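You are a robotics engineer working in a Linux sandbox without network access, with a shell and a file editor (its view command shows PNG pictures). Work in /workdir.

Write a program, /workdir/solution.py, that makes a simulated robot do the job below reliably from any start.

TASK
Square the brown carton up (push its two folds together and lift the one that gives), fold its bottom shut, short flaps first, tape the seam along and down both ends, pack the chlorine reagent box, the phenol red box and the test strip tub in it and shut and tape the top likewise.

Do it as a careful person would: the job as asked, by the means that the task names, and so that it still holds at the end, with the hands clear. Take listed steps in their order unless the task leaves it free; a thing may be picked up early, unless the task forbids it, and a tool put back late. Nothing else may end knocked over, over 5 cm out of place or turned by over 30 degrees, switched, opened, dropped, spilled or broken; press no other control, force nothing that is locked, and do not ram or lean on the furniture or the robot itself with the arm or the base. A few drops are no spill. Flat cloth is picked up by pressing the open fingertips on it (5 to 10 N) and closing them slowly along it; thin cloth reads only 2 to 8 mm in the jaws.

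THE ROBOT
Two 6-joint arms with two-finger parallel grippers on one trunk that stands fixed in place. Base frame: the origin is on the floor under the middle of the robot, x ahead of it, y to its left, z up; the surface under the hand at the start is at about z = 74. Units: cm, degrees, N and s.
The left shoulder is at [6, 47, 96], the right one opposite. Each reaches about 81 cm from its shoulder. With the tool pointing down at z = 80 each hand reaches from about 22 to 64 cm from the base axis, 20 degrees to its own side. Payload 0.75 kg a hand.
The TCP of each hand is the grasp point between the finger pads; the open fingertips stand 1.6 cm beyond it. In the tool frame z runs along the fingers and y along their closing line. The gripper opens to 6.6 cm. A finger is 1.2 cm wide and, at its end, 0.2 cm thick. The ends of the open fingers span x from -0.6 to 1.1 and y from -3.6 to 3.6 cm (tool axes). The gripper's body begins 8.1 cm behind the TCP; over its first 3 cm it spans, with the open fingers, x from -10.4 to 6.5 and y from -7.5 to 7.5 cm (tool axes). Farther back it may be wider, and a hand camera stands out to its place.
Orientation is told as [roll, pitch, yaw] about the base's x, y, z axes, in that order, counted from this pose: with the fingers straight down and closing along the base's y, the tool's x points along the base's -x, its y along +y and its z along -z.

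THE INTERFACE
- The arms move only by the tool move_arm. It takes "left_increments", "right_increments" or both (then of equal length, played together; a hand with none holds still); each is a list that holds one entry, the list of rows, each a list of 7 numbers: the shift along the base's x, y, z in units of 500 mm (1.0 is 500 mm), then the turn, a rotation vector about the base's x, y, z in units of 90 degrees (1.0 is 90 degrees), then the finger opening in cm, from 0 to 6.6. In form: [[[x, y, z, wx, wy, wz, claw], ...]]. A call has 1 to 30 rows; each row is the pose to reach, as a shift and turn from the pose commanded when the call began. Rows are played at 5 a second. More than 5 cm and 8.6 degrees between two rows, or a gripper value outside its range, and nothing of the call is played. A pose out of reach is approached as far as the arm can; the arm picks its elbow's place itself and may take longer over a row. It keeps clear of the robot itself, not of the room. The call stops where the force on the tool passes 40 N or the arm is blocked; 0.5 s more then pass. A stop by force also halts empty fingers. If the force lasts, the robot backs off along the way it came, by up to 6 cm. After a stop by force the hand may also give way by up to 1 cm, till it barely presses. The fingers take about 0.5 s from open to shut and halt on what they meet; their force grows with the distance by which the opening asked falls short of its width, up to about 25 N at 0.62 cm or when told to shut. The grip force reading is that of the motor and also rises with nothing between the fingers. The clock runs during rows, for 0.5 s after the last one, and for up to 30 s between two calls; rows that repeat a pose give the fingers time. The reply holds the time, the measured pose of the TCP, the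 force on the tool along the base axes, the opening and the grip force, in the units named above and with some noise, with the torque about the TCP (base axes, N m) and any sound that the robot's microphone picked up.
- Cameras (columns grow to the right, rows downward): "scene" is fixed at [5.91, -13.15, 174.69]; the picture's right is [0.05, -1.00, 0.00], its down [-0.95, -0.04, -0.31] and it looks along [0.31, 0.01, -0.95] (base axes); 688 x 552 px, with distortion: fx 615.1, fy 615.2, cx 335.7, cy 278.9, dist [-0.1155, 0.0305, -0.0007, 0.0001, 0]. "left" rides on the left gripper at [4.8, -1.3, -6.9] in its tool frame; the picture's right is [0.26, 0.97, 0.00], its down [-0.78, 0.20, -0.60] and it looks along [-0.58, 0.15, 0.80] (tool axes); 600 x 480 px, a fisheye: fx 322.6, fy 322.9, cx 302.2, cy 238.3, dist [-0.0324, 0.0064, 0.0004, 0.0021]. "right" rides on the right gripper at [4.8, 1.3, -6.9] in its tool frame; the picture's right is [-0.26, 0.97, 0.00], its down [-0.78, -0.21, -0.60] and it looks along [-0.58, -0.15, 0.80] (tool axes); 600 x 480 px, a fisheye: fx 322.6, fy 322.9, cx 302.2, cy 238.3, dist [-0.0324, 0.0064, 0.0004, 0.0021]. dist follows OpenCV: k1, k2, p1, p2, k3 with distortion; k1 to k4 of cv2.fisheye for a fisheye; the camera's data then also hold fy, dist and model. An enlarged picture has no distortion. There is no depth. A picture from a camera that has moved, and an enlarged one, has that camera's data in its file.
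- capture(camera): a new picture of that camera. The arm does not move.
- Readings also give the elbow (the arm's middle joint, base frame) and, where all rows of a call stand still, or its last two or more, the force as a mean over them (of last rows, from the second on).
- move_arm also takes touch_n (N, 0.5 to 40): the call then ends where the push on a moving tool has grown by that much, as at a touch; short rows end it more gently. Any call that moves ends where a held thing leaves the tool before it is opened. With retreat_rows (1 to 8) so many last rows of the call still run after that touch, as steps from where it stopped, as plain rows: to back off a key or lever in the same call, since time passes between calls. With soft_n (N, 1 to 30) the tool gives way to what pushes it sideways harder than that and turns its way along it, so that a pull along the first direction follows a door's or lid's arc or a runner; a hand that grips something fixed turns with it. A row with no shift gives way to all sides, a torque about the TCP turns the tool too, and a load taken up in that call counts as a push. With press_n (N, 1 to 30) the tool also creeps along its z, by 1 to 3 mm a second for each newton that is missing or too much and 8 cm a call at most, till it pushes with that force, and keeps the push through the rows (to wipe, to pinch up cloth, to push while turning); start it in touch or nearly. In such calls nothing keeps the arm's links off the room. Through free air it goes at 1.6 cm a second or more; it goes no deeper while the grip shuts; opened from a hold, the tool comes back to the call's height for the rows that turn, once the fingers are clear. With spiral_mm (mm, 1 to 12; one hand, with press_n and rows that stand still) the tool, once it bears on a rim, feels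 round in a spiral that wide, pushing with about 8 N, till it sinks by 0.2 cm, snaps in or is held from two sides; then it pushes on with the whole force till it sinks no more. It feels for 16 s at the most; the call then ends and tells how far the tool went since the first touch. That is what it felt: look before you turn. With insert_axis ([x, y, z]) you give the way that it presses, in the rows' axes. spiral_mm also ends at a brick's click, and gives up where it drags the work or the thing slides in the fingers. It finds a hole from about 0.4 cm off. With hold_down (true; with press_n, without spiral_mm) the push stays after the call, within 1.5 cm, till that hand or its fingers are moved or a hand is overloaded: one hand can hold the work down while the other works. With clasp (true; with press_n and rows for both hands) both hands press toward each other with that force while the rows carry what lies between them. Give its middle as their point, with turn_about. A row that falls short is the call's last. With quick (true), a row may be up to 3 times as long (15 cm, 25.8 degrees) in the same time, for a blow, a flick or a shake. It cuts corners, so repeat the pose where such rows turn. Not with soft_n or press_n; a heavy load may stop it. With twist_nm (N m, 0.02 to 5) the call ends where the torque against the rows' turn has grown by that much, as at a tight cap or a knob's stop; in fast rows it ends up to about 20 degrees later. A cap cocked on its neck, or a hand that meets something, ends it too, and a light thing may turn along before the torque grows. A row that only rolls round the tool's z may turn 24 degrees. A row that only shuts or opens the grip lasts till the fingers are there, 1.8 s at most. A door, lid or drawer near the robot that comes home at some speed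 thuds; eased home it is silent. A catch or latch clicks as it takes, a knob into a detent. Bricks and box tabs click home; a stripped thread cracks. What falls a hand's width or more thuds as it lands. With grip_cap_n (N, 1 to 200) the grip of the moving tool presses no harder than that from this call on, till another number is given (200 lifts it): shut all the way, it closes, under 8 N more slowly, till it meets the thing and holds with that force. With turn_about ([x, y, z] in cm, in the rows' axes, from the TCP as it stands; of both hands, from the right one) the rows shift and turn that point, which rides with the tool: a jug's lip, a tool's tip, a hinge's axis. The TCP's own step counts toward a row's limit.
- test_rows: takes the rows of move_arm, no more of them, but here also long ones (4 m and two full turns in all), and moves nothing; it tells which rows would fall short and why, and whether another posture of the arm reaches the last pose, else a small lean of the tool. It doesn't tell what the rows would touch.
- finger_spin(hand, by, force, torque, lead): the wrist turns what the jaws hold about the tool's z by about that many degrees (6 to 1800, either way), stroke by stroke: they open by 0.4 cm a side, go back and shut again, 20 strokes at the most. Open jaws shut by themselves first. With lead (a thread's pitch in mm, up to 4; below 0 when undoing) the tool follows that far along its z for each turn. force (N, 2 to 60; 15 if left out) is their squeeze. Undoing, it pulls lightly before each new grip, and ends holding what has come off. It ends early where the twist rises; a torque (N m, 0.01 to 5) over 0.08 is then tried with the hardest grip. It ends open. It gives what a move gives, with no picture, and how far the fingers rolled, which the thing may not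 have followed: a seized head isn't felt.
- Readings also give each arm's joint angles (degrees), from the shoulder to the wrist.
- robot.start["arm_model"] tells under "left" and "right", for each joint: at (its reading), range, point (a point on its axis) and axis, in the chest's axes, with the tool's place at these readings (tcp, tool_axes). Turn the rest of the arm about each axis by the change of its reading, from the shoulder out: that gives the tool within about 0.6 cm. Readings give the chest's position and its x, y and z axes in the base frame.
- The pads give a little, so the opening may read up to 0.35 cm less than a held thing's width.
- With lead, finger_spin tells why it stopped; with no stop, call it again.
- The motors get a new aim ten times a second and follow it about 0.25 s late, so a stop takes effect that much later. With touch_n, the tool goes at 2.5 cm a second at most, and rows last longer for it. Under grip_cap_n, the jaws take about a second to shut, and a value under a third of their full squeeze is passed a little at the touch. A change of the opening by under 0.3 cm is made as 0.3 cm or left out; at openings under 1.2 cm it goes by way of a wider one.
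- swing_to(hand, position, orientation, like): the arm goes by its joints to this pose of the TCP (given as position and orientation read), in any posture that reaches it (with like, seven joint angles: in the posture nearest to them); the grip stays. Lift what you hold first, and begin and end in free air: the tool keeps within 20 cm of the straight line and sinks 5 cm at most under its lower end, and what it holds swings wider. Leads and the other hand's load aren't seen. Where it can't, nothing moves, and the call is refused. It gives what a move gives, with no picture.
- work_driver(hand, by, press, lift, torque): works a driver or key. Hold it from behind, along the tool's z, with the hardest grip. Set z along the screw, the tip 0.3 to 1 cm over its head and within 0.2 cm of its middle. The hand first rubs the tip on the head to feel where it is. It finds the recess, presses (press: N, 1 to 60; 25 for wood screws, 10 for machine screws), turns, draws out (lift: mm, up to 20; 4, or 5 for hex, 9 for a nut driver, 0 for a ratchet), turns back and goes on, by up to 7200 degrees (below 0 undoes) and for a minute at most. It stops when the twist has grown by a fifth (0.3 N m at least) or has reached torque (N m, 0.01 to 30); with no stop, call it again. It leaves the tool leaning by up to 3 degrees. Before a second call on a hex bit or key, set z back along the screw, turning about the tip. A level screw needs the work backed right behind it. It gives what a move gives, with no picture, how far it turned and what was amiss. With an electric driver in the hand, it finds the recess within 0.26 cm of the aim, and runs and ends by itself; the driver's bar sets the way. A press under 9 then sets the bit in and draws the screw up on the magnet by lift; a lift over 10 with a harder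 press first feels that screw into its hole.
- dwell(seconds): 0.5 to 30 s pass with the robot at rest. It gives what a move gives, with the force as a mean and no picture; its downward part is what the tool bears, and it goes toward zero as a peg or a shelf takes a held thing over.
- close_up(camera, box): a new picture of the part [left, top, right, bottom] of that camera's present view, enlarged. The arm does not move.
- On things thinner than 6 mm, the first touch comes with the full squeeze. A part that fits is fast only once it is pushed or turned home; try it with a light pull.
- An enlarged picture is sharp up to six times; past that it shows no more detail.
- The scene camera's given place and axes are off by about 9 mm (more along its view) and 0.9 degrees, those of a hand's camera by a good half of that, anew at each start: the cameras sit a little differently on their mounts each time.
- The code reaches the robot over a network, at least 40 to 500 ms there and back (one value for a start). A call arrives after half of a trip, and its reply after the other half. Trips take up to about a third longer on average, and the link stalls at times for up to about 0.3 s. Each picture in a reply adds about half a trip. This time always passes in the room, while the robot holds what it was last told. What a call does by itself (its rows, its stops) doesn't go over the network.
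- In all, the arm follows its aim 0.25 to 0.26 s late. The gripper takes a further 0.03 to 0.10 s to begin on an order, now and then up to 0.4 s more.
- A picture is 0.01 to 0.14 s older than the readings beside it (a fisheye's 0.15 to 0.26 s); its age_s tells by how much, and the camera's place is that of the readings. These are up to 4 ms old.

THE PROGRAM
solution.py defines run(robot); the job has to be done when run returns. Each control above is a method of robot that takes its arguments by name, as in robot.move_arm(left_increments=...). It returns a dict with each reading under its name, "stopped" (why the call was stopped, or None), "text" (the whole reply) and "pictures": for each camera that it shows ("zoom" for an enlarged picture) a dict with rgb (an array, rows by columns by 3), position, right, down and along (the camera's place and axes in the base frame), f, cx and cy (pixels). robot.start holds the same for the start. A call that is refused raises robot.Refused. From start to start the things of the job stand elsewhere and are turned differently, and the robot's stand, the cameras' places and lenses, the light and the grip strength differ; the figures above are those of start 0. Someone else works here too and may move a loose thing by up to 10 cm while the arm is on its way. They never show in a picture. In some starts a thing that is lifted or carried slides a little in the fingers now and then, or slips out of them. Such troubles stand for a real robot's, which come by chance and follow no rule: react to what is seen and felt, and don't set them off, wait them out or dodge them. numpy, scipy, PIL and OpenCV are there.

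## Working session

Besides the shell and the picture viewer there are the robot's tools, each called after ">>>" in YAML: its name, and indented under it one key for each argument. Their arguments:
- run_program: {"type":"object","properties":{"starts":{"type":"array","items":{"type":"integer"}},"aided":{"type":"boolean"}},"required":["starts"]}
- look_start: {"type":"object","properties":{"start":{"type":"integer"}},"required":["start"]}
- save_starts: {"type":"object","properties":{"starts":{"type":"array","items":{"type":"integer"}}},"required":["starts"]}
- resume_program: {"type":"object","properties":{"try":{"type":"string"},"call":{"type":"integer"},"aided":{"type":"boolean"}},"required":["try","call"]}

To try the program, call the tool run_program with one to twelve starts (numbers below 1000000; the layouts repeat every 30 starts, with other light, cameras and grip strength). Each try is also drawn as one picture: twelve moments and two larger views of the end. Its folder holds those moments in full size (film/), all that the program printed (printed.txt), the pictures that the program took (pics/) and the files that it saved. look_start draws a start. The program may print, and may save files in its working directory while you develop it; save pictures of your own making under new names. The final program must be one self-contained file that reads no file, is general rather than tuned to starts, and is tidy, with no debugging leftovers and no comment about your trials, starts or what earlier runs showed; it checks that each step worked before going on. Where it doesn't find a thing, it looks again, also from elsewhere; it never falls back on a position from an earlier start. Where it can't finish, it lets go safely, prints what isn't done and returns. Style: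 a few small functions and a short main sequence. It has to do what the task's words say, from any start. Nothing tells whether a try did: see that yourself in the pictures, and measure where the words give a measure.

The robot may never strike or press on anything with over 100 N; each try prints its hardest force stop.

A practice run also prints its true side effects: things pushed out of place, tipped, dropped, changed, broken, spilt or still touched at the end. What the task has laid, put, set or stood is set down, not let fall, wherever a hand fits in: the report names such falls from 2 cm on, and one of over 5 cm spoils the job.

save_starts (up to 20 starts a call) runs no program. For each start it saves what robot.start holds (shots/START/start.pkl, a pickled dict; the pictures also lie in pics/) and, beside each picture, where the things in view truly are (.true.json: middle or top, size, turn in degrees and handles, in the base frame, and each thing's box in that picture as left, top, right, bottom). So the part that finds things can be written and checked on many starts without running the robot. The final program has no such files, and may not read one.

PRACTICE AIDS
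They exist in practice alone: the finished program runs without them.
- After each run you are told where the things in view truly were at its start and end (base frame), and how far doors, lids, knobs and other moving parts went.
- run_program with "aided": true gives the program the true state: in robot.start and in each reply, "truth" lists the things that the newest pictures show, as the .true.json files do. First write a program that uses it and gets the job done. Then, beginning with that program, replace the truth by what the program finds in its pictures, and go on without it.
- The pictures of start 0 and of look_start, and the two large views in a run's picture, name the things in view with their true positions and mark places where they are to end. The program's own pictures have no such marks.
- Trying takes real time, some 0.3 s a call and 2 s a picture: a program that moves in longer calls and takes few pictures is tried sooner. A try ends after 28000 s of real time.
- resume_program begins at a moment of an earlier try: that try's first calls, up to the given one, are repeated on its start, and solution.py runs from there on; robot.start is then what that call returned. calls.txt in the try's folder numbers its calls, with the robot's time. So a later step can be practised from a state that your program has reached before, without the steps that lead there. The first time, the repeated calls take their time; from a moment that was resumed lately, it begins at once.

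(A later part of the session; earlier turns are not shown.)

>>> run_program:
  starts: [28,5,0,1]
  aided: true

```text
start 28: the program ran to its end; ended at 511 s after 312 calls; force stops 0; side effects: none; picture: runs/098_start28/film.png
truly, at the start (base frame, cm): brown carton middle [34.4, -10.8, 74.2], turned -56.0 degrees; chlorine reagent box middle [28.3, 16.6, 75.7], turned -123.0 degrees; brown carton inside top [30.7, -13.3, 81.8], turned -56.0 degrees; phenol red box middle [39.0, 33.8, 75.5], turned 96.0 degrees; test strip tub middle [50.1, 11.0, 76.2], turned -36.0 degrees; brown carton left bottom flap middle [25.4, -12.6, 74.8], turned to 0.0 degrees (shut 90.0, open 0.0); brown carton left wall middle [32.5, -7.9, 74.8], turned to 2.0 degrees (shut 90.0, open 0.0); brown carton front bottom flap middle [27.0, -15.8, 74.2], turned to 0.0 degrees (shut 90.0, open 0.0); brown carton left top flap middle [39.5, -3.2, 74.8], turned to 0.0 degrees (shut 90.0, open 0.0); brown carton front top flap middle [41.8, -5.9, 74.2], turned to 0.0 degrees (shut 90.0, open 0.0); brown carton back bottom flap middle [35.4, -28.2, 75.1], turned to 0.0 degrees (shut 90.0, open 0.0); brown carton back wall middle [42.7, -23.3, 75.1], turned to 178.0 degrees (shut 90.0, open 0.0); brown carton back top flap middle [50.1, -18.3, 75.1], turned to 0.0 degrees (shut 90.0, open 0.0)
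truly, at the end (base frame, cm): brown carton middle [34.4, -10.8, 74.2], turned -56.0 degrees; chlorine reagent box middle [27.4, 16.4, 75.7], turned 1.0 degrees; brown carton inside top [30.7, -13.3, 81.8], turned -56.0 degrees; phenol red box middle [39.0, 33.8, 75.5], turned 96.0 degrees; test strip tub middle [50.1, 11.0, 76.2], turned -36.0 degrees; brown carton back bottom flap middle [35.4, -28.2, 75.1], turned to 0.0 degrees (shut 90.0, open 0.0); brown carton back wall middle [42.7, -23.3, 75.1], turned to 178.0 degrees (shut 90.0, open 0.0); brown carton front bottom flap middle [27.0, -15.8, 74.2], turned to 0.0 degrees (shut 90.0, open 0.0); brown carton left bottom flap middle [25.4, -12.6, 74.8], turned to 0.0 degrees (shut 90.0, open 0.0); brown carton back top flap middle [50.1, -18.3, 75.1], turned to 0.0 degrees (shut 90.0, open 0.0); brown carton left top flap middle [39.5, -3.2, 74.8], turned to 0.0 degrees (shut 90.0, open 0.0); brown carton left wall middle [32.5, -7.9, 74.8], turned to 2.0 degrees (shut 90.0, open 0.0); blue tape gun middle [47.5, -45.3, 76.9], turned -11.0 degrees; brown carton front top flap middle [41.8, -5.9, 74.2], turned to 0.0 degrees (shut 90.0, open 0.0)
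truly, parts that move: brown carton left bottom flap turns from 90 (shut) to 0 (open) degrees: 0 at the start, 0 to 0 on the way, 0 at the end; brown carton left wall turns from 90 (shut) to 0 (open) degrees: 2 at the start, 2 to 2 on the way, 2 at the end; brown carton front bottom flap turns from 90 (shut) to 0 (open) degrees: 0 at the start, 0 to 0 on the way, 0 at the end; brown carton left top flap turns from 90 (shut) to 0 (open) degrees: 0 at the start, 0 to 0 on the way, 0 at the end; brown carton front top flap turns from 90 (shut) to 0 (open) degrees: 0 at the start, 0 to 0 on the way, 0 at the end; brown carton back bottom flap turns from 90 (shut) to 0 (open) degrees: 0 at the start, 0 to 0 on the way, 0 at the end; brown carton back wall turns from 90 (shut) to 0 (open) degrees: 178 at the start, 178 to 178 on the way, 178 at the end; brown carton back top flap turns from 90 (shut) to 0 (open) degrees: 0 at the start, 0 to 0 on the way, 0 at the end

start 5: the program ran to its end; ended at 961 s after 545 calls; force stops 0; side effects: none; picture: runs/098_start5/film.png
truly, at the start (base frame, cm): brown carton middle [36.6, -23.1, 74.2], turned -78.0 degrees; chlorine reagent box middle [47.1, 4.1, 75.7], turned 170.0 degrees; brown carton inside top [32.2, -24.0, 81.8], turned -78.0 degrees; phenol red box middle [52.5, 18.3, 75.5], turned 120.0 degrees; test strip tub middle [30.7, 0.6, 76.2], turned -172.0 degrees; brown carton back wall middle [39.8, -37.7, 75.1], turned to 178.0 degrees (shut 90.0, open 0.0); brown carton back top flap middle [48.5, -35.8, 75.1], turned to 0.0 degrees (shut 90.0, open 0.0); brown carton back bottom flap middle [31.1, -39.6, 75.1], turned to 0.0 degrees (shut 90.0, open 0.0); blue tape gun middle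 [45.9, -61.9, 76.9], turned 16.0 degrees; brown carton front top flap middle [45.2, -21.1, 74.2], turned to 0.0 degrees (shut 90.0, open 0.0); brown carton left wall middle [35.8, -19.6, 74.8], turned to 2.0 degrees (shut 90.0, open 0.0); brown carton front bottom flap middle [27.9, -25.0, 74.2], turned to 0.0 degrees (shut 90.0, open 0.0); brown carton left top flap middle [44.1, -17.8, 74.8], turned to 0.0 degrees (shut 90.0, open 0.0); brown carton left bottom flap middle [27.5, -21.5, 74.8], turned to 0.0 degrees (shut 90.0, open 0.0); leaflet middle [71.5, -23.9, 87.3], turned -92.0 degrees
truly, at the end (base frame, cm): brown carton middle [32.5, -13.5, 86.6], turned -50.0 degrees; chlorine reagent box middle [27.7, 16.7, 75.7], turned 1.0 degrees; brown carton inside top [38.3, -8.5, 91.1], turned -50.0 degrees; phenol red box middle [54.7, 19.1, 75.5], turned -3.0 degrees; test strip tub middle [27.9, 27.0, 76.2], turned -139.0 degrees; brown carton front bottom flap middle [32.6, -13.3, 95.5], turned to 3.1 degrees (shut 90.0, open 0.0); brown carton right bottom flap middle [43.4, -14.2, 91.5], turned to 86.8 degrees (shut 90.0, open 0.0); brown carton right wall middle [45.7, -17.2, 86.6], turned to 88.0 degrees (shut 90.0, open 0.0); brown carton back bottom flap middle [43.7, -4.6, 95.4], turned to 15.6 degrees (shut 90.0, open 0.0); brown carton left bottom flap middle [33.6, -3.1, 92.1], turned to 77.8 degrees (shut 90.0, open 0.0); brown carton back wall middle [44.5, -3.9, 86.6], turned to 92.0 degrees (shut 90.0, open 0.0); brown carton left wall middle [31.3, -0.2, 86.6], turned to 88.0 degrees (shut 90.0, open 0.0); brown carton front top flap middle [32.5, -13.4, 77.8], turned to 1.2 degrees (shut 90.0, open 0.0); brown carton right top flap middle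 [45.7, -17.2, 78.2], turned to -0.0 degrees (shut 90.0, open 0.0); brown carton back top flap middle [44.5, -4.0, 77.8], turned to 1.4 degrees (shut 90.0, open 0.0)
truly, parts that move: brown carton back wall turns from 90 (shut) to 0 (open) degrees: 178 at the start, 45 to 178 on the way, 92 at the end; brown carton back top flap turns from 90 (shut) to 0 (open) degrees: 0 at the start, -2.3 to 1.6 on the way, 1.4 at the end; brown carton back bottom flap turns from 90 (shut) to 0 (open) degrees: 0 at the start, -1.7 to 32.6 on the way, 15.6 at the end; brown carton front top flap turns from 90 (shut) to 0 (open) degrees: 0 at the start, -4.1 to 10 on the way, 1.2 at the end; brown carton left wall turns from 90 (shut) to 0 (open) degrees: 2 at the start, 2 to 135 on the way, 88 at the end; brown carton front bottom flap turns from 90 (shut) to 0 (open) degrees: 0 at the start, -1.3 to 3.2 on the way, 3.1 at the end; brown carton left top flap turns from 90 (shut) to 0 (open) degrees: 0 at the start, 0 to 1.3 on the way, 1.2 at the end; brown carton left bottom flap turns from 90 (shut) to 0 (open) degrees: 0 at the start, 0 to 129.4 on the way, 77.8 at the end

start 0: the program ran to its end; ended at 1134 s after 607 calls; force stops 1, the hardest at 42 N; side effects: none; picture: runs/098_start0/film.png
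truly, at the start (base frame, cm): brown carton middle [34.8, -12.7, 74.2], turned -107.0 degrees; chlorine reagent box middle [32.3, 13.2, 75.7], turned -15.0 degrees; brown carton inside top [30.6, -11.4, 81.8], turned -107.0 degrees; phenol red box middle [40.5, 22.4, 75.5], turned 71.0 degrees; test strip tub middle [41.3, 7.6, 76.2], turned -40.0 degrees; brown carton back wall middle [30.5, -27.0, 75.1], turned to 178.0 degrees (shut 90.0, open 0.0); brown carton back top flap middle [38.9, -29.6, 75.1], turned to 0.0 degrees (shut 90.0, open 0.0); brown carton front top flap middle [43.3, -15.3, 74.2], turned to 0.0 degrees (shut 90.0, open 0.0); brown carton left wall middle [35.9, -9.3, 74.8], turned to 2.0 degrees (shut 90.0, open 0.0); brown carton left top flap middle [44.0, -11.8, 74.8], turned to 0.0 degrees (shut 90.0, open 0.0); brown carton back bottom flap middle [22.0, -24.4, 75.1], turned to 0.0 degrees (shut 90.0, open 0.0); brown carton front bottom flap middle [26.3, -10.1, 74.2], turned to 0.0 degrees (shut 90.0, open 0.0); brown carton left bottom flap middle [27.7, -6.8, 74.8], turned to 0.0 degrees (shut 90.0, open 0.0); leaflet middle [71.8, -23.0, 87.3], turned -91.0 degrees
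truly, at the end (base frame, cm): brown carton middle [33.7, -12.8, 86.6], turned -11.0 degrees; chlorine reagent box middle [26.5, 17.2, 75.7], turned 9.0 degrees; brown carton inside top [35.1, -5.3, 91.1], turned -11.0 degrees; phenol red box middle [53.6, 20.0, 75.5], turned -3.0 degrees; test strip tub middle [26.2, 26.0, 76.2], turned -24.0 degrees; brown carton front bottom flap middle [34.2, -9.8, 94.0], turned to 53.3 degrees (shut 90.0, open 0.0); brown carton right bottom flap middle [42.7, -6.6, 91.4], turned to 88.8 degrees (shut 90.0, open 0.0); brown carton back bottom flap middle [36.6, -0.9, 94.0], turned to 53.3 degrees (shut 90.0, open 0.0); brown carton left bottom flap middle [28.1, -4.1, 91.4], turned to 88.8 degrees (shut 90.0, open 0.0); brown carton back wall middle [37.2, 2.1, 86.6], turned to 92.6 degrees (shut 90.0, open 0.0); brown carton right wall middle [46.4, -7.4, 86.6], turned to 87.4 degrees (shut 90.0, open 0.0); brown carton left wall middle [24.4, -3.3, 86.6], turned to 87.4 degrees (shut 90.0, open 0.0); brown carton front top flap middle [33.7, -12.8, 77.8], turned to 0.5 degrees (shut 90.0, open 0.0); brown carton right top flap middle [46.4, -7.4, 78.2], turned to -0.1 degrees (shut 90.0, open 0.0); brown carton left top flap middle [24.5, -3.3, 78.2], turned to 0.9 degrees (shut 90.0, open 0.0)
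truly, parts that move: brown carton back wall turns from 90 (shut) to 0 (open) degrees: 178 at the start, 45 to 178 on the way, 92.6 at the end; brown carton back top flap turns from 90 (shut) to 0 (open) degrees: 0 at the start, -3.9 to 3.1 on the way, 1 at the end; brown carton front top flap turns from 90 (shut) to 0 (open) degrees: 0 at the start, -4.4 to 2.7 on the way, 0.5 at the end; brown carton left wall turns from 90 (shut) to 0 (open) degrees: 2 at the start, 2 to 135 on the way, 87.4 at the end; brown carton left top flap turns from 90 (shut) to 0 (open) degrees: 0 at the start, 0 to 1 on the way, 0.9 at the end; brown carton back bottom flap turns from 90 (shut) to 0 (open) degrees: 0 at the start, -8.4 to 90.3 on the way, 53.3 at the end; brown carton front bottom flap turns from 90 (shut) to 0 (open) degrees: 0 at the start, -4.9 to 90.3 on the way, 53.3 at the end; brown carton left bottom flap turns from 90 (shut) to 0 (open) degrees: 0 at the start, 0 to 145 on the way, 88.8 at the end

start 1: the program ran to its end; ended at 1396 s after 731 calls; force stops 0; side effects: none; picture: runs/098_start1/film.png
truly, at the start (base frame, cm): brown carton middle [39.1, -16.7, 74.2], turned -90.0 degrees; chlorine reagent box middle [30.0, 9.6, 75.7], turned 127.0 degrees; brown carton inside top [34.6, -16.7, 81.8], turned -90.0 degrees; phenol red box middle [43.3, 10.4, 75.5], turned -88.0 degrees; test strip tub middle [54.2, -1.8, 76.2], turned 62.0 degrees; brown carton back wall middle [39.1, -31.7, 75.1], turned to 178.0 degrees (shut 90.0, open 0.0); brown carton back top flap middle [48.0, -31.7, 75.1], turned to 0.0 degrees (shut 90.0, open 0.0); brown carton back bottom flap middle [30.2, -31.7, 75.1], turned to 0.0 degrees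 (shut 90.0, open 0.0); brown carton left bottom flap middle [30.6, -13.2, 74.8], turned to 0.0 degrees (shut 90.0, open 0.0); brown carton front top flap middle [48.0, -16.7, 74.2], turned to 0.0 degrees (shut 90.0, open 0.0); brown carton left wall middle [39.1, -13.2, 74.8], turned to 2.0 degrees (shut 90.0, open 0.0); brown carton left top flap middle [47.6, -13.2, 74.8], turned to 0.0 degrees (shut 90.0, open 0.0); brown carton front bottom flap middle [30.2, -16.7, 74.2], turned to 0.0 degrees (shut 90.0, open 0.0); blue tape gun middle [40.5, -58.8, 76.9], turned 10.0 degrees; leaflet middle [76.0, -24.2, 87.3], turned -90.0 degrees
truly, at the end (base frame, cm): brown carton middle [34.9, -11.9, 86.6], turned -8.0 degrees; chlorine reagent box middle [27.2, 16.3, 75.7], turned -179.0 degrees; brown carton inside top [36.0, -4.3, 91.1], turned -8.0 degrees; phenol red box middle [54.9, 19.0, 75.5], turned -3.0 degrees; test strip tub middle [53.6, 26.4, 76.2], turned 82.0 degrees; brown carton front bottom flap middle [35.3, -8.9, 94.0], turned to 53.3 degrees (shut 90.0, open 0.0); brown carton back bottom flap middle [37.3, 0.2, 94.0], turned to 53.0 degrees (shut 90.0, open 0.0); brown carton right bottom flap middle [43.6, -5.3, 91.4], turned to 88.8 degrees (shut 90.0, open 0.0); brown carton left bottom flap middle [29.0, -3.5, 91.4], turned to 88.8 degrees (shut 90.0, open 0.0); brown carton back wall middle [37.7, 3.2, 86.6], turned to 92.6 degrees (shut 90.0, open 0.0); brown carton right wall middle [47.4, -6.0, 86.6], turned to 87.4 degrees (shut 90.0, open 0.0); brown carton left wall middle [25.2, -2.8, 86.6], turned to 87.4 degrees (shut 90.0, open 0.0); brown carton front top flap middle [34.9, -11.9, 77.8], turned to -0.0 degrees (shut 90.0, open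 0.0); brown carton back top flap middle [37.7, 3.1, 77.8], turned to 1.6 degrees (shut 90.0, open 0.0); brown carton right top flap middle [47.4, -6.0, 78.2], turned to -0.0 degrees (shut 90.0, open 0.0); brown carton left top flap middle [25.3, -2.8, 78.2], turned to 1.1 degrees (shut 90.0, open 0.0)
truly, parts that move: brown carton back wall turns from 90 (shut) to 0 (open) degrees: 178 at the start, 45 to 178 on the way, 92.6 at the end; brown carton back top flap turns from 90 (shut) to 0 (open) degrees: 0 at the start, -4.1 to 2.9 on the way, 1.6 at the end; brown carton back bottom flap turns from 90 (shut) to 0 (open) degrees: 0 at the start, -1.5 to 90.3 on the way, 53 at the end; brown carton left bottom flap turns from 90 (shut) to 0 (open) degrees: 0 at the start, 0 to 145.2 on the way, 88.8 at the end; brown carton front top flap turns from 90 (shut) to 0 (open) degrees: 0 at the start, -7.2 to 5.5 on the way, -0 at the end; brown carton left wall turns from 90 (shut) to 0 (open) degrees: 2 at the start, 2 to 135 on the way, 87.4 at the end; brown carton left top flap turns from 90 (shut) to 0 (open) degrees: 0 at the start, 0 to 1.2 on the way, 1.1 at the end; brown carton front bottom flap turns from 90 (shut) to 0 (open) degrees: 0 at the start, -1.5 to 90.3 on the way, 53.3 at the end
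```

```bash
cd /workdir; ls runs | tail -6; for s in 28 5; do echo "### $s"; grep -v '|' runs/098_start$s/log.txt | cut -c1-170 | head -90; done
```

```text
096_start12
097_start12
098_start0
098_start1
098_start28
098_start5
### 28
[0] == 0 find the carton t=0
[52] calib 0.12 21 L [-0.2 0.2 -0.2 -0.1 -0.3 -0 -0 -0 0.1 3.6 2.3 0 0 0.1 0.1] R [0.1 0.1 0.1 -0.1 0.2 -0.1 0.1 -0.4 -0.7 -2.9 -1 -3.2 -0 0 0.2]
[52] calib 0.12 21 L [-0.2 0.2 -0.2 -0.1 -0.3 -0 -0 -0 0.1 3.6 2.3 0 0 0.1 0.1] R [0.1 0.1 0.1 -0.1 0.2 -0.1 0.1 -0.4 -0.7 -2.9 -1 -3.2 -0 0 0.2]
[52] calib 0.31 21 L [-0.6 0.1 0 0 -0.4 -0.1 -0.1 1 1.3 3.8 1.8 4.1 -0.1 0.4 -0.2] R [-0.1 0.4 0.3 0 -0.1 0 -0.2 -0 0.3 -3.5 -0.5 1.5 0.1 -0.4 -0]
[52] calib 0.12 21 L [-0.2 0.2 -0.2 -0.1 -0.3 -0 -0 -0 0.1 3.6 2.3 0 0 0.1 0.1] R [0.1 0.1 0.1 -0.1 0.2 -0.1 0.1 -0.4 -0.7 -2.9 -1 -3.2 -0 0 0.2]
[52] calib 0.1 21 L [-0.2 -0.2 0.1 0 -0.2 0.1 -0.1 0.1 -0.1 0.4 2.4 -3.6 0.3 0 -0.2] R [0.1 0 -0.1 0.1 0.1 -0.1 0.8 -0 -0.1 -2.2 -0.4 -1.7 -0.3 0 -0]
[52] TROUBLE the pictures of the carton do not agree ['calibrate']
[52] L[29.7 51.9 104.2] e[-0.3 -0.1 0.2] F[1 -0 -0] R[29.9 -52.1 104.4] e[-0.1 -0.1 0.4] F[4 -1 -4] C[34.4, -10.8, 74.2] y-56 t0 W=2
[110] calib 0.36 21 L [-0.5 0.1 0.3 0.2 -0.4 -0.2 -1.3 0.5 0.2 4.3 1.9 5.7 0.9 -0.6 0.2] R [-0.1 0.5 -0 0.1 0 -0 1 -0.2 0.3 -3.7 -0.8 1.4 -0.9 0.6 0.5]
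[110] calib 0.36 21 L [-0.5 0.1 0.3 0.2 -0.5 -0.2 -1.7 0.5 0.2 4.3 1.9 6 0.9 -0.5 0.1] R [0.1 0.3 -0 -0.2 -0.2 0 0.6 -0.3 -0.1 -3.6 -0.4 1.8 -0.9 0.5 0.3]
[110] calib 0.32 21 L [-0.6 0.2 0 0.1 -0.3 -0.1 0.2 1 1.5 3.7 1.9 3.8 -0.1 0.4 -0] R [-0.3 0.1 -0.1 -0.1 0.1 0 0.1 0.2 0.4 -3.5 -0.8 0.9 0.1 -0.4 -0]
[110] calib 0.92 21 L [-0.7 0.1 1.2 0 -0.6 -0.1 -1.3 -0.1 0.1 4.2 2 4.8 0.8 -0.3 -0.1] R [0.2 0.1 -0.3 -0.4 -0.2 0 0.5 -0.1 0.1 -3.7 -0.9 1.5 -0.8 0.3 0.2]
[110] == 1 set the items aside t=225
[112] find chlori l [28.3 16.2 238.2] err [-0 -0.4 1.2] s0.85 moved 32.5
[120] find chlori llll [28.3 16.1 237] err [0 -0.5 0] s0.86 moved 0.1
[122] find phenol l [39.1 33.3 95.1] err [0.1 -0.5 -0.9] s0.87 moved 51.4
[130] find phenol llll [39.1 33.2 95] err [0.1 -0.6 -1] s0.84 moved 0.1
[132] find test s l [50.1 10.2 84] err [-0 -0.8 0] s0.84 moved 51.1
[138] find test s lll [50.1 10.4 87.6] err [0 -0.6 0] s0.93 moved 0.2
[141] find chlori l [28.3 16.1 237.1] err [-0 -0.5 0.1] s0.83 moved 0.1
[156] find chlori l [27.3 15.8 0.3] err [-0.1 -0.6 -0.7] s0.75 moved 0.3
[159] find phenol l [36.4 32.9 275] err [-2.6 -0.9 179] s0.84 moved 2.7
[159] TROUBLE the phenol red box was moved ['clear_table', '__enter__', 'holding']
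[159] L[38.9 33 88.7] e[-0.1 -0.2 0.1] F[6 -3 -2] R[30.2 -52.1 104.4] e[0.2 -0.1 0.4] F[-1 0 -0] C[34.4, -10.8, 74.2] y-56 t0 W=2
[167] find chlori l [27.2 16 0.4] err [-0.2 -0.4 -0.6] s0.73 moved 0.2
[172] TEXT ["left hand out of reach, approached as far as the arm can: row 7 (row 7: the arm would meet the robot's body; short by 0.4 cm and 6.0 degrees)"]
[175] find chlori llll [27.5 15.9 0.1] err [0.1 -0.5 -0.9] s0.88 moved 0.2
[176] TEXT ['left hand out of reach, approached as far as the arm can: row 2 (row 2: joint 5 at its end (1 is at the shoulder); short by 2.9 cm and 2.0 degrees)']
[177] find phenol l [37 32.8 275.1] err [-2 -1 179.1] s0.88 moved 0.6
[178] TEXT ['left hand out of reach, approached as far as the arm can: row 1 (row 1: joint 5 at its end (1 is at the shoulder); short by 0.9 cm and 0.0 degrees)']
[180] TEXT ['left hand out of reach, approached as far as the arm can: row 1 (row 1: joint 5 at its end (1 is at the shoulder); short by 1.8 cm and 3.0 degrees)']
[182] TEXT ['left hand out of reach, approached as far as the arm can: row 1 (row 1: joint 5 at its end (1 is at the shoulder); short by 2.6 cm and 7.0 degrees)']
[184] TEXT ['left hand out of reach, approached as far as the arm can: row 1 (row 1: joint 5 at its end (1 is at the shoulder); short by 2.0 cm and 5.0 degrees)']
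[185] find phenol llll [36.8 32.8 275] err [-2.2 -1 179] s0.76 moved 0.2
[186] TEXT ['left hand out of reach, approached as far as the arm can: row 1 (row 1: joint 5 at its end (1 is at the shoulder); short by 2.5 cm and 5.0 degrees)']
[187] NOT FOUND test strip tub 0.0 [50.1 11 -36]
[189] NOT FOUND test strip tub 0.0 [50.1 11 -36]
[191] NOT FOUND test strip tub 0.0 [50.1 11 -36]
[193] NOT FOUND test strip tub 0.0 [50.1 11 -36]
[194] TEXT ['left hand out of reach, approached as far as the arm can: row 2 (row 2: joint 5 at its end (1 is at the shoulder); short by 2.7 cm and 1.0 degrees)']
[195] NOT FOUND test strip tub 0.0 [50.1 11 -36]
[197] NOT FOUND test strip tub 0.0 [50.1 11 -36]
[199] find test s l [50.6 10.1 89.3] err [0.5 -0.9 0] s0.84 moved 0.6
[205] find test s lll [50.6 10.2 89.7] err [0.5 -0.8 0] s0.89 moved 0.2
[208] find phenol l [39 32.7 454.9] err [0 -1.1 -1.1] s0.86 moved 2.2
[208] TROUBLE the phenol red box was moved ['clear_table', '__enter__', 'holding']
[208] L[29.8 27.7 83] e[-7.1 -5.1 -5.6] F[6 -7 -5] R[30 -51.9 104.1] e[-0 0.1 0.1] F[5 -2 -0] C[34.4, -10.8, 74.2] y-56 t0 W=2
[216] find chlori l [27.3 16 0.3] err [-0.1 -0.4 -0.7] s0.81 moved 0.2
[221] TEXT ["left hand out of reach, approached as far as the arm can: row 7 (row 7: the arm would meet the robot's body; short by 0.4 cm and 7.0 degrees)"]
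[224] find chlori llll [27.5 15.9 0] err [0.1 -0.5 -1] s0.86 moved 0.2
[225] TEXT ['left hand out of reach, approached as far as the arm can: row 2 (row 2: joint 5 at its end (1 is at the shoulder); short by 2.6 cm and 2.0 degrees)']
[226] find phenol l [39.5 33.2 455.3] err [0.5 -0.6 -0.7] s0.85 moved 0.7
[227] TEXT ['left hand out of reach, approached as far as the arm can: row 1 (row 1: joint 5 at its end (1 is at the shoulder); short by 0.8 cm and 1.0 degrees)']
[229] TEXT ['left hand out of reach, approached as far as the arm can: row 1 (row 1: joint 5 at its end (1 is at the shoulder); short by 1.6 cm and 3.0 degrees)']
[231] TEXT ['left hand out of reach, approached as far as the arm can: row 1 (row 1: joint 5 at its end (1 is at the shoulder); short by 2.6 cm and 7.0 degrees)']
[233] TEXT ['left hand out of reach, approached as far as the arm can: row 1 (row 1: joint 5 at its end (1 is at the shoulder); short by 2.6 cm and 5.0 degrees)']
[234] find phenol llll [39.4 33.1 455.3] err [0.4 -0.7 -0.7] s0.84 moved 0.1
[235] TEXT ['left hand out of reach, approached as far as the arm can: row 1 (row 1: joint 5 at its end (1 is at the shoulder); short by 1.8 cm and 4.0 degrees)']
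[236] NOT FOUND test strip tub 0.0 [50.1 11 -36]
[238] NOT FOUND test strip tub 0.0 [50.1 11 -36]
[240] NOT FOUND test strip tub 0.0 [50.1 11 -36]
[242] NOT FOUND test strip tub 0.0 [50.1 11 -36]
[243] TEXT ['left hand out of reach, approached as far as the arm can: row 2 (row 2: joint 5 at its end (1 is at the shoulder); short by 1.9 cm and 1.0 degrees)']
[244] NOT FOUND test strip tub 0.0 [50.1 11 -36]
[246] NOT FOUND test strip tub 0.0 [50.1 11 -36]
[248] find test s l [50.6 10 91] err [0.5 -1 0] s0.89 moved 0.2
[254] find test s lll [50.6 10.2 90.6] err [0.5 -0.8 0] s0.88 moved 0.2
[257] find phenol l [36.6 33.4 635.3] err [-2.4 -0.4 179.3] s0.82 moved 2.8
[257] TROUBLE the phenol red box was moved ['clear_table', '__enter__', 'holding']
[257] L[35.6 28.2 84.9] e[-3.8 -4.9 -3.7] F[2 -0 4] R[29.9 -51.8 104.4] e[-0.1 0.2 0.4] F[5 -2 0] C[34.4, -10.8, 74.2] y-56 t0 W=2
[265] find chlori l [27.3 15.9 0.4] err [-0.1 -0.5 -0.6] s0.86 moved 0.2
[270] TEXT ["left hand out of reach, approached as far as the arm can: row 7 (row 7: the arm would meet the robot's body; short by 0.4 cm and 6.0 degrees)"]
[273] find chlori llll [27.5 15.9 0] err [0.1 -0.5 -1] s0.82 moved 0.2
[274] TEXT ['left hand out of reach, approached as far as the arm can: row 2 (row 2: joint 5 at its end (1 is at the shoulder); short by 3.3 cm and 2.0 degrees)']
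[275] find phenol l [36.9 32.8 634.9] err [-2.1 -1 178.9] s0.88 moved 0.6
[276] TEXT ['left hand out of reach, approached as far as the arm can: row 1 (row 1: joint 5 at its end (1 is at the shoulder); short by 0.5 cm and 0.0 degrees)']
[278] TEXT ['left hand out of reach, approached as far as the arm can: row 1 (row 1: joint 5 at its end (1 is at the shoulder); short by 1.8 cm and 3.0 degrees)']
[280] TEXT ['left hand out of reach, approached as far as the arm can: row 1 (row 1: joint 5 at its end (1 is at the shoulder); short by 2.8 cm and 7.0 degrees)']
[282] TEXT ['left hand out of reach, approached as far as the arm can: row 1 (row 1: joint 5 at its end (1 is at the shoulder); short by 2.0 cm and 5.0 degrees)']
[283] find phenol llll [36.9 32.8 634.9] err [-2.1 -1 178.9] s0.77 moved 0.1
[284] TEXT ['left hand out of reach, approached as far as the arm can: row 1 (row 1: joint 5 at its end (1 is at the shoulder); short by 2.6 cm and 5.0 degrees)']
[285] NOT FOUND test strip tub 0.0 [50.1 11 -36]
[287] NOT FOUND test strip tub 0.0 [50.1 11 -36]
[289] NOT FOUND test strip tub 0.0 [50.1 11 -36]
[291] NOT FOUND test strip tub 0.0 [50.1 11 -36]
[292] TEXT ['left hand out of reach, approached as far as the arm can: row 2 (row 2: joint 5 at its end (1 is at the shoulder); short by 3.7 cm and 1.0 degrees)']
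[293] NOT FOUND test strip tub 0.0 [50.1 11 -36]
[295] NOT FOUND test strip tub 0.0 [50.1 11 -36]
[297] find test s l [50.6 10.1 90.6] err [0.5 -0.9 0] s0.89 moved 0.2
[303] find test s lll [50.6 10.2 92.6] err [0.5 -0.8 0] s0.87 moved 0.2
### 5
[0] == 0 find the carton t=0
[46] calib 0.98 18 L [-0.4 0.6 0.3 -0.3 0.7 -0 -0.1 -0.3 0.6 1.6 2.3 -0.7 0.8 -0.3 -0.5] R [0 0.2 0.5 0.1 -0.3 0 1.7 0.3 0.2 -7.7 -0.5 0.7 -0.8 0.3 0.5]
[46] == 1 set the items aside t=95
[48] find chlori l [46.3 3.7 168.5] err [-0.8 -0.4 -1.5] s0.94 moved 46.4
[54] find chlori lll [46.4 3.6 169.6] err [-0.7 -0.5 -0.4] s0.94 moved 0.2
[56] find phenol l [51.9 17.7 120] err [-0.6 -0.6 -0] s0.81 moved 54.8
[62] find phenol lll [51.9 17.8 119] err [-0.6 -0.5 -1] s0.83 moved 0.1
[64] find test s l [29.9 0.3 -1] err [-0.8 -0.3 0] s0.74 moved 30.0
[70] find test s lll [30.1 0.2 2] err [-0.6 -0.4 0] s0.86 moved 0.2
[73] find chlori l [46.7 3.4 169.4] err [-0.4 -0.7 -0.6] s0.86 moved 0.3
[87] find chlori l [27.3 16.1 -0.5] err [-0.5 -0.5 -0.5] s0.86 moved 0.3
[90] find phenol l [52.2 17.5 119.2] err [-0.3 -0.8 -0.8] s0.89 moved 0.4
[103] find phenol l [53.8 16 -0.8] err [-0.4 -0.8 -0.8] s0.81 moved 0.2
[106] find test s l [30.2 0.1 -63.4] err [-0.5 -0.5 0] s0.80 moved 0.2
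[120] find test s l [27.4 26.5 -28.4] err [-0.5 -0.5 0] s0.81 moved 0.7
[120] == 2 slide the carton into place t=235
[124] find carton lr [36.1 -23.7 11.5 0] err [-0.5 -0.6 -0.5] s0.96 moved 0.2 W=2
[139] find carton lr [42.3 -0.9 8.1 0] err [-0.2 -0.7 -0.9] s0.83 moved 23.7 W=2
[158] find carton lr [44 -2 0.7 0.3] err [-0.6 -0.6 -0.3] s0.82 moved 2.0 W=2
[158] == 3 square the carton up t=293
[162] find carton lr [44.4 -2.1 0.3 0.2] err [-0.2 -0.7 -0.7] s0.82 moved 0.4 W=2
[166] find carton lr [44 -2 0.8 0.2] err [-0.6 -0.6 -0.2] s0.79 moved 0.5 W=2
[200] find carton lr [44.3 -1.2 -0.3 5.4] err [-0.6 -0.6 -0.3] s0.81 moved 0.9 W=7 lb=1 rb=1
[204] find carton lr [44.3 -1.2 -0.4 5.6] err [-0.6 -0.6 -0.4] s0.83 moved 0.0 W=7 lb=1 rb=1
[237] find carton lr [44.6 -1 -0.3 6.5] err [-0.6 -0.5 -0.3] s0.84 moved 0.4 W=8 lb=1 rb=1
[258] find carton lr [44.5 0.2 -0.1 32] err [-0.5 -0.4 -0.1] s0.81 moved 1.3 W=33 lb=1 rb=1
[261] stayed True 0.65 [0.3 -0 0 0.6]
[273] STOP stopped in row 8 (right hand): the held thing left the tool; the commanded pose is now the measured one
[281] find carton lr [45 1.6 -2 84.1] err [-0.1 -0.6 -2] s0.88 moved 1.5 W=83 lb=1 rb=1
[296] STOP stopped in row 9 (right hand): the held thing left the tool; the commanded pose is now the measured one
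[304] find carton lr [45.4 3.2 -2.4 92.6] err [-0.1 -0.5 -0.4] s0.76 moved 1.7 W=92 lb=1 lt=1 rb=1
[304] == 4 stand the carton bottom up t=532
[308] find carton lr [45.5 3.2 -2.5 92.7] err [-0 -0.5 -0.5] s0.85 moved 0.0 W=92 lb=1 lt=1 rb=1
[312] stayed True 0.6 [-0.4 -0.2 2.4 -0.8]
[322] == 5 fold the short bottom flaps t=563
[326] NOT FOUND carton 0.56 [39 0.55 5.63]
[326] TROUBLE the carton is not to be seen ['fold_short_flaps', 'swivel', 'watch']
[326] L[34 24.3 110.8] e[0.3 -0.1 -0] F[2 -0 -3] R[33.8 -28.5 111] e[0.2 -0.1 0.1] F[1 1 -4] C[31.3, 0.9, 86.6] y-84 t90 W=82 bt=1 lb=1 lt=1 rb=1
[336] find carton lr [38.4 -1.3 5.2 -5.9 -2.3 -5.2 1.3] err [-0.6 -1.9 -0.4] s0.62 moved 1.4 W=82 bt=1 lb=1 lt=1 rb=1
[339] stayed True 0.66 [-0.1 0.1 -0.1 0.1 0.1 0.3 0.2]
[349] find carton lr [37.9 0.5 -1.5 -10.8 -3.2 -1.3 -0.8] err [-0.3 -1.5 -1.5] s0.66 moved 1.2 W=82 bt=1 fb=-1 lb=1 lt=1 rb=1
[352] stayed True 0.43 [-0.1 -0.6 3.6 0 0 -0.1 -0]
[363] find carton lr [37.9 -0 -1.4 88 88 -3.7 -0.9] err [-0.4 -1 -1.7] s0.66 moved 0.5 W=87 bb=-2 fb=-1 ft=1 lb=78 lt=1 rb=87
[363] == 6 fold the long bottom flaps t=660
[367] find carton lr [37.9 -0 -1.4 88 88 -3.5 -0.8] err [-0.4 -1 -1.7] s0.66 moved 0.0 W=87 bb=-2 fb=-1 ft=1 lb=78 lt=1 rb=87
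[370] stayed True 0.54 [-0.3 0 1.6 0 0 0.2 -0.3]
[381] find carton lr [35.6 -6.8 75.4 88 88 -4 0.1] err [-0.5 -0.3 -4] s0.85 moved 0.9 W=87 bb=-2 fb=-1 ft=1 lb=78 lt=1 rb=87
[393] find carton lr [37.2 -6.8 76.5 88 88 -0.4 -0] err [-0.5 -0.2 -4.3] s0.87 moved 0.7 W=87 bb=-2 ft=1 lb=78 lt=1 rb=87
[402] STOP stopped in row 3 (left hand): the arm was blocked (hand on something outside); the commanded pose is now the measured one
[402] TROUBLE stopped in row 3 (left hand): the arm was blocked (hand on something outside); the commanded pose is now the measured one ['fold_long_flaps', 'both', 'move'
[402] L[45.5 1.5 96.7] e[0 0 0] F[1 1 1] R[38.4 -9.6 92.2] e[0 0 0] F[-0 -1 1] C[39.1, -9.0, 86.6] y-28 t90 W=87 bb=28 ft=2 lb=81 lt=1 rb=88
[412] find carton lr [42.8 -3.4 55.5 88 88 11.9 -0.8] err [-0.2 -0.4 -2.7] s0.73 moved 6.5 W=88 bb=13 fb=1 ft=1 lb=78 lt=1 rb=87
[425] find carton lr [36.6 -7.1 75.9 88 88 7.9 1.5] err [-0.5 -0.4 -3.6] s0.82 moved 0.2 W=88 bb=13 fb=1 ft=1 lb=78 lt=1 rb=87
[439] find carton lr [37 -7.3 76.8 88 88 8.8 0.6] err [-0.4 -0.4 -3.4] s0.86 moved 0.6 W=88 bb=13 lb=78 lt=1 rb=87
[448] STOP stopped in row 3 (left hand): the arm was blocked (hand on something outside); the commanded pose is now the measured one
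[448] TROUBLE stopped in row 3 (left hand): the arm was blocked (hand on something outside); the commanded pose is now the measured one ['fold_long_flaps', 'both', 'move'
[448] L[45.6 1 96.4] e[0 0 0] F[2 0 0] R[37.4 -9.9 91.7] e[0 0 0] F[-2 -2 0] C[37.8, -8.2, 86.3] y-31 t83 W=88 bb=27 bt=1 fb=1 ft=10 lb=81 lt=1 rb=88
[458] find carton lr [37.8 -10.6 42.6 88 88 12.8 6.6] err [-0.4 -0.7 -2.2] s0.79 moved 3.5 W=88 bb=14 bt=1 fb=3 ft=1 lb=78 lt=1 rb=87
[472] find carton lr [36.8 -7 75.4 88 88 9.8 1.8] err [-0.5 -0.3 -3.8] s0.81 moved 0.3 W=88 bb=14 bt=1 fb=2 ft=1 lb=78 lt=1 rb=87
[485] find carton lr [37.1 -7.1 76.2 88 88 10.1 0.7] err [-0.4 -0.3 -4] s0.81 moved 0.6 W=88 bb=14 bt=1 fb=1 ft=1 lb=78 lt=1 rb=87
[494] STOP stopped in row 3 (left hand): the arm was blocked (hand on something outside); the commanded pose is now the measured one
[494] TROUBLE stopped in row 3 (left hand): the arm was blocked (hand on something outside); the commanded pose is now the measured one ['fold_long_flaps', 'both', 'move'
[494] L[45.7 1.3 96] e[0 0 0] F[3 1 -1] R[37.7 -9.7 92.2] e[0 0 0] F[-2 -2 -0] C[37.9, -8.4, 86.6] y-33 t88 W=88 bb=28 bt=2 ft=6 lb=80 lt=1 rb=88
[504] find carton lr [42.5 -1.6 55.6 88 88 13.8 -0.5] err [-0.2 -0.6 -2.5] s0.72 moved 7.8 W=88 bb=15 bt=2 ft=1 lb=78 lt=1 rb=87
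[518] find carton lr [37.2 -6.7 75.2 88 88 12.2 1.3] err [-0.5 -0.3 -3.7] s0.84 moved 0.7 W=88 bb=15 bt=1 fb=1 ft=1 lb=78 lt=1 rb=87
[531] find carton lr [37.1 -7 76.7 88 88 10.9 0.8] err [-0.5 -0.3 -3.8] s0.85 moved 0.6 W=88 bb=15 bt=1 fb=1 lb=78 lt=1 rb=87
[539] STOP stopped in row 3 (left hand): the arm was blocked (hand on something outside); the commanded pose is now the measured one
[539] TROUBLE stopped in row 3 (left hand): the arm was blocked (hand on something outside); the commanded pose is now the measured one ['fold_long_flaps', 'both', 'move'
[539] L[45.9 1.7 96.3] e[0 0 0] F[6 -2 -0] R[37.7 -9.5 91.9] e[0 0 0] F[-0 -1 1] C[37.8, -7.9, 86.5] y-31 t85 W=88 bb=25 bt=1 fb=1 ft=6 lb=81 lt=1 rb=88
[545] GAVE UP stopped in row 3 (left hand): the arm was blocked (hand on something outside); the commanded pose is now the measured one
```

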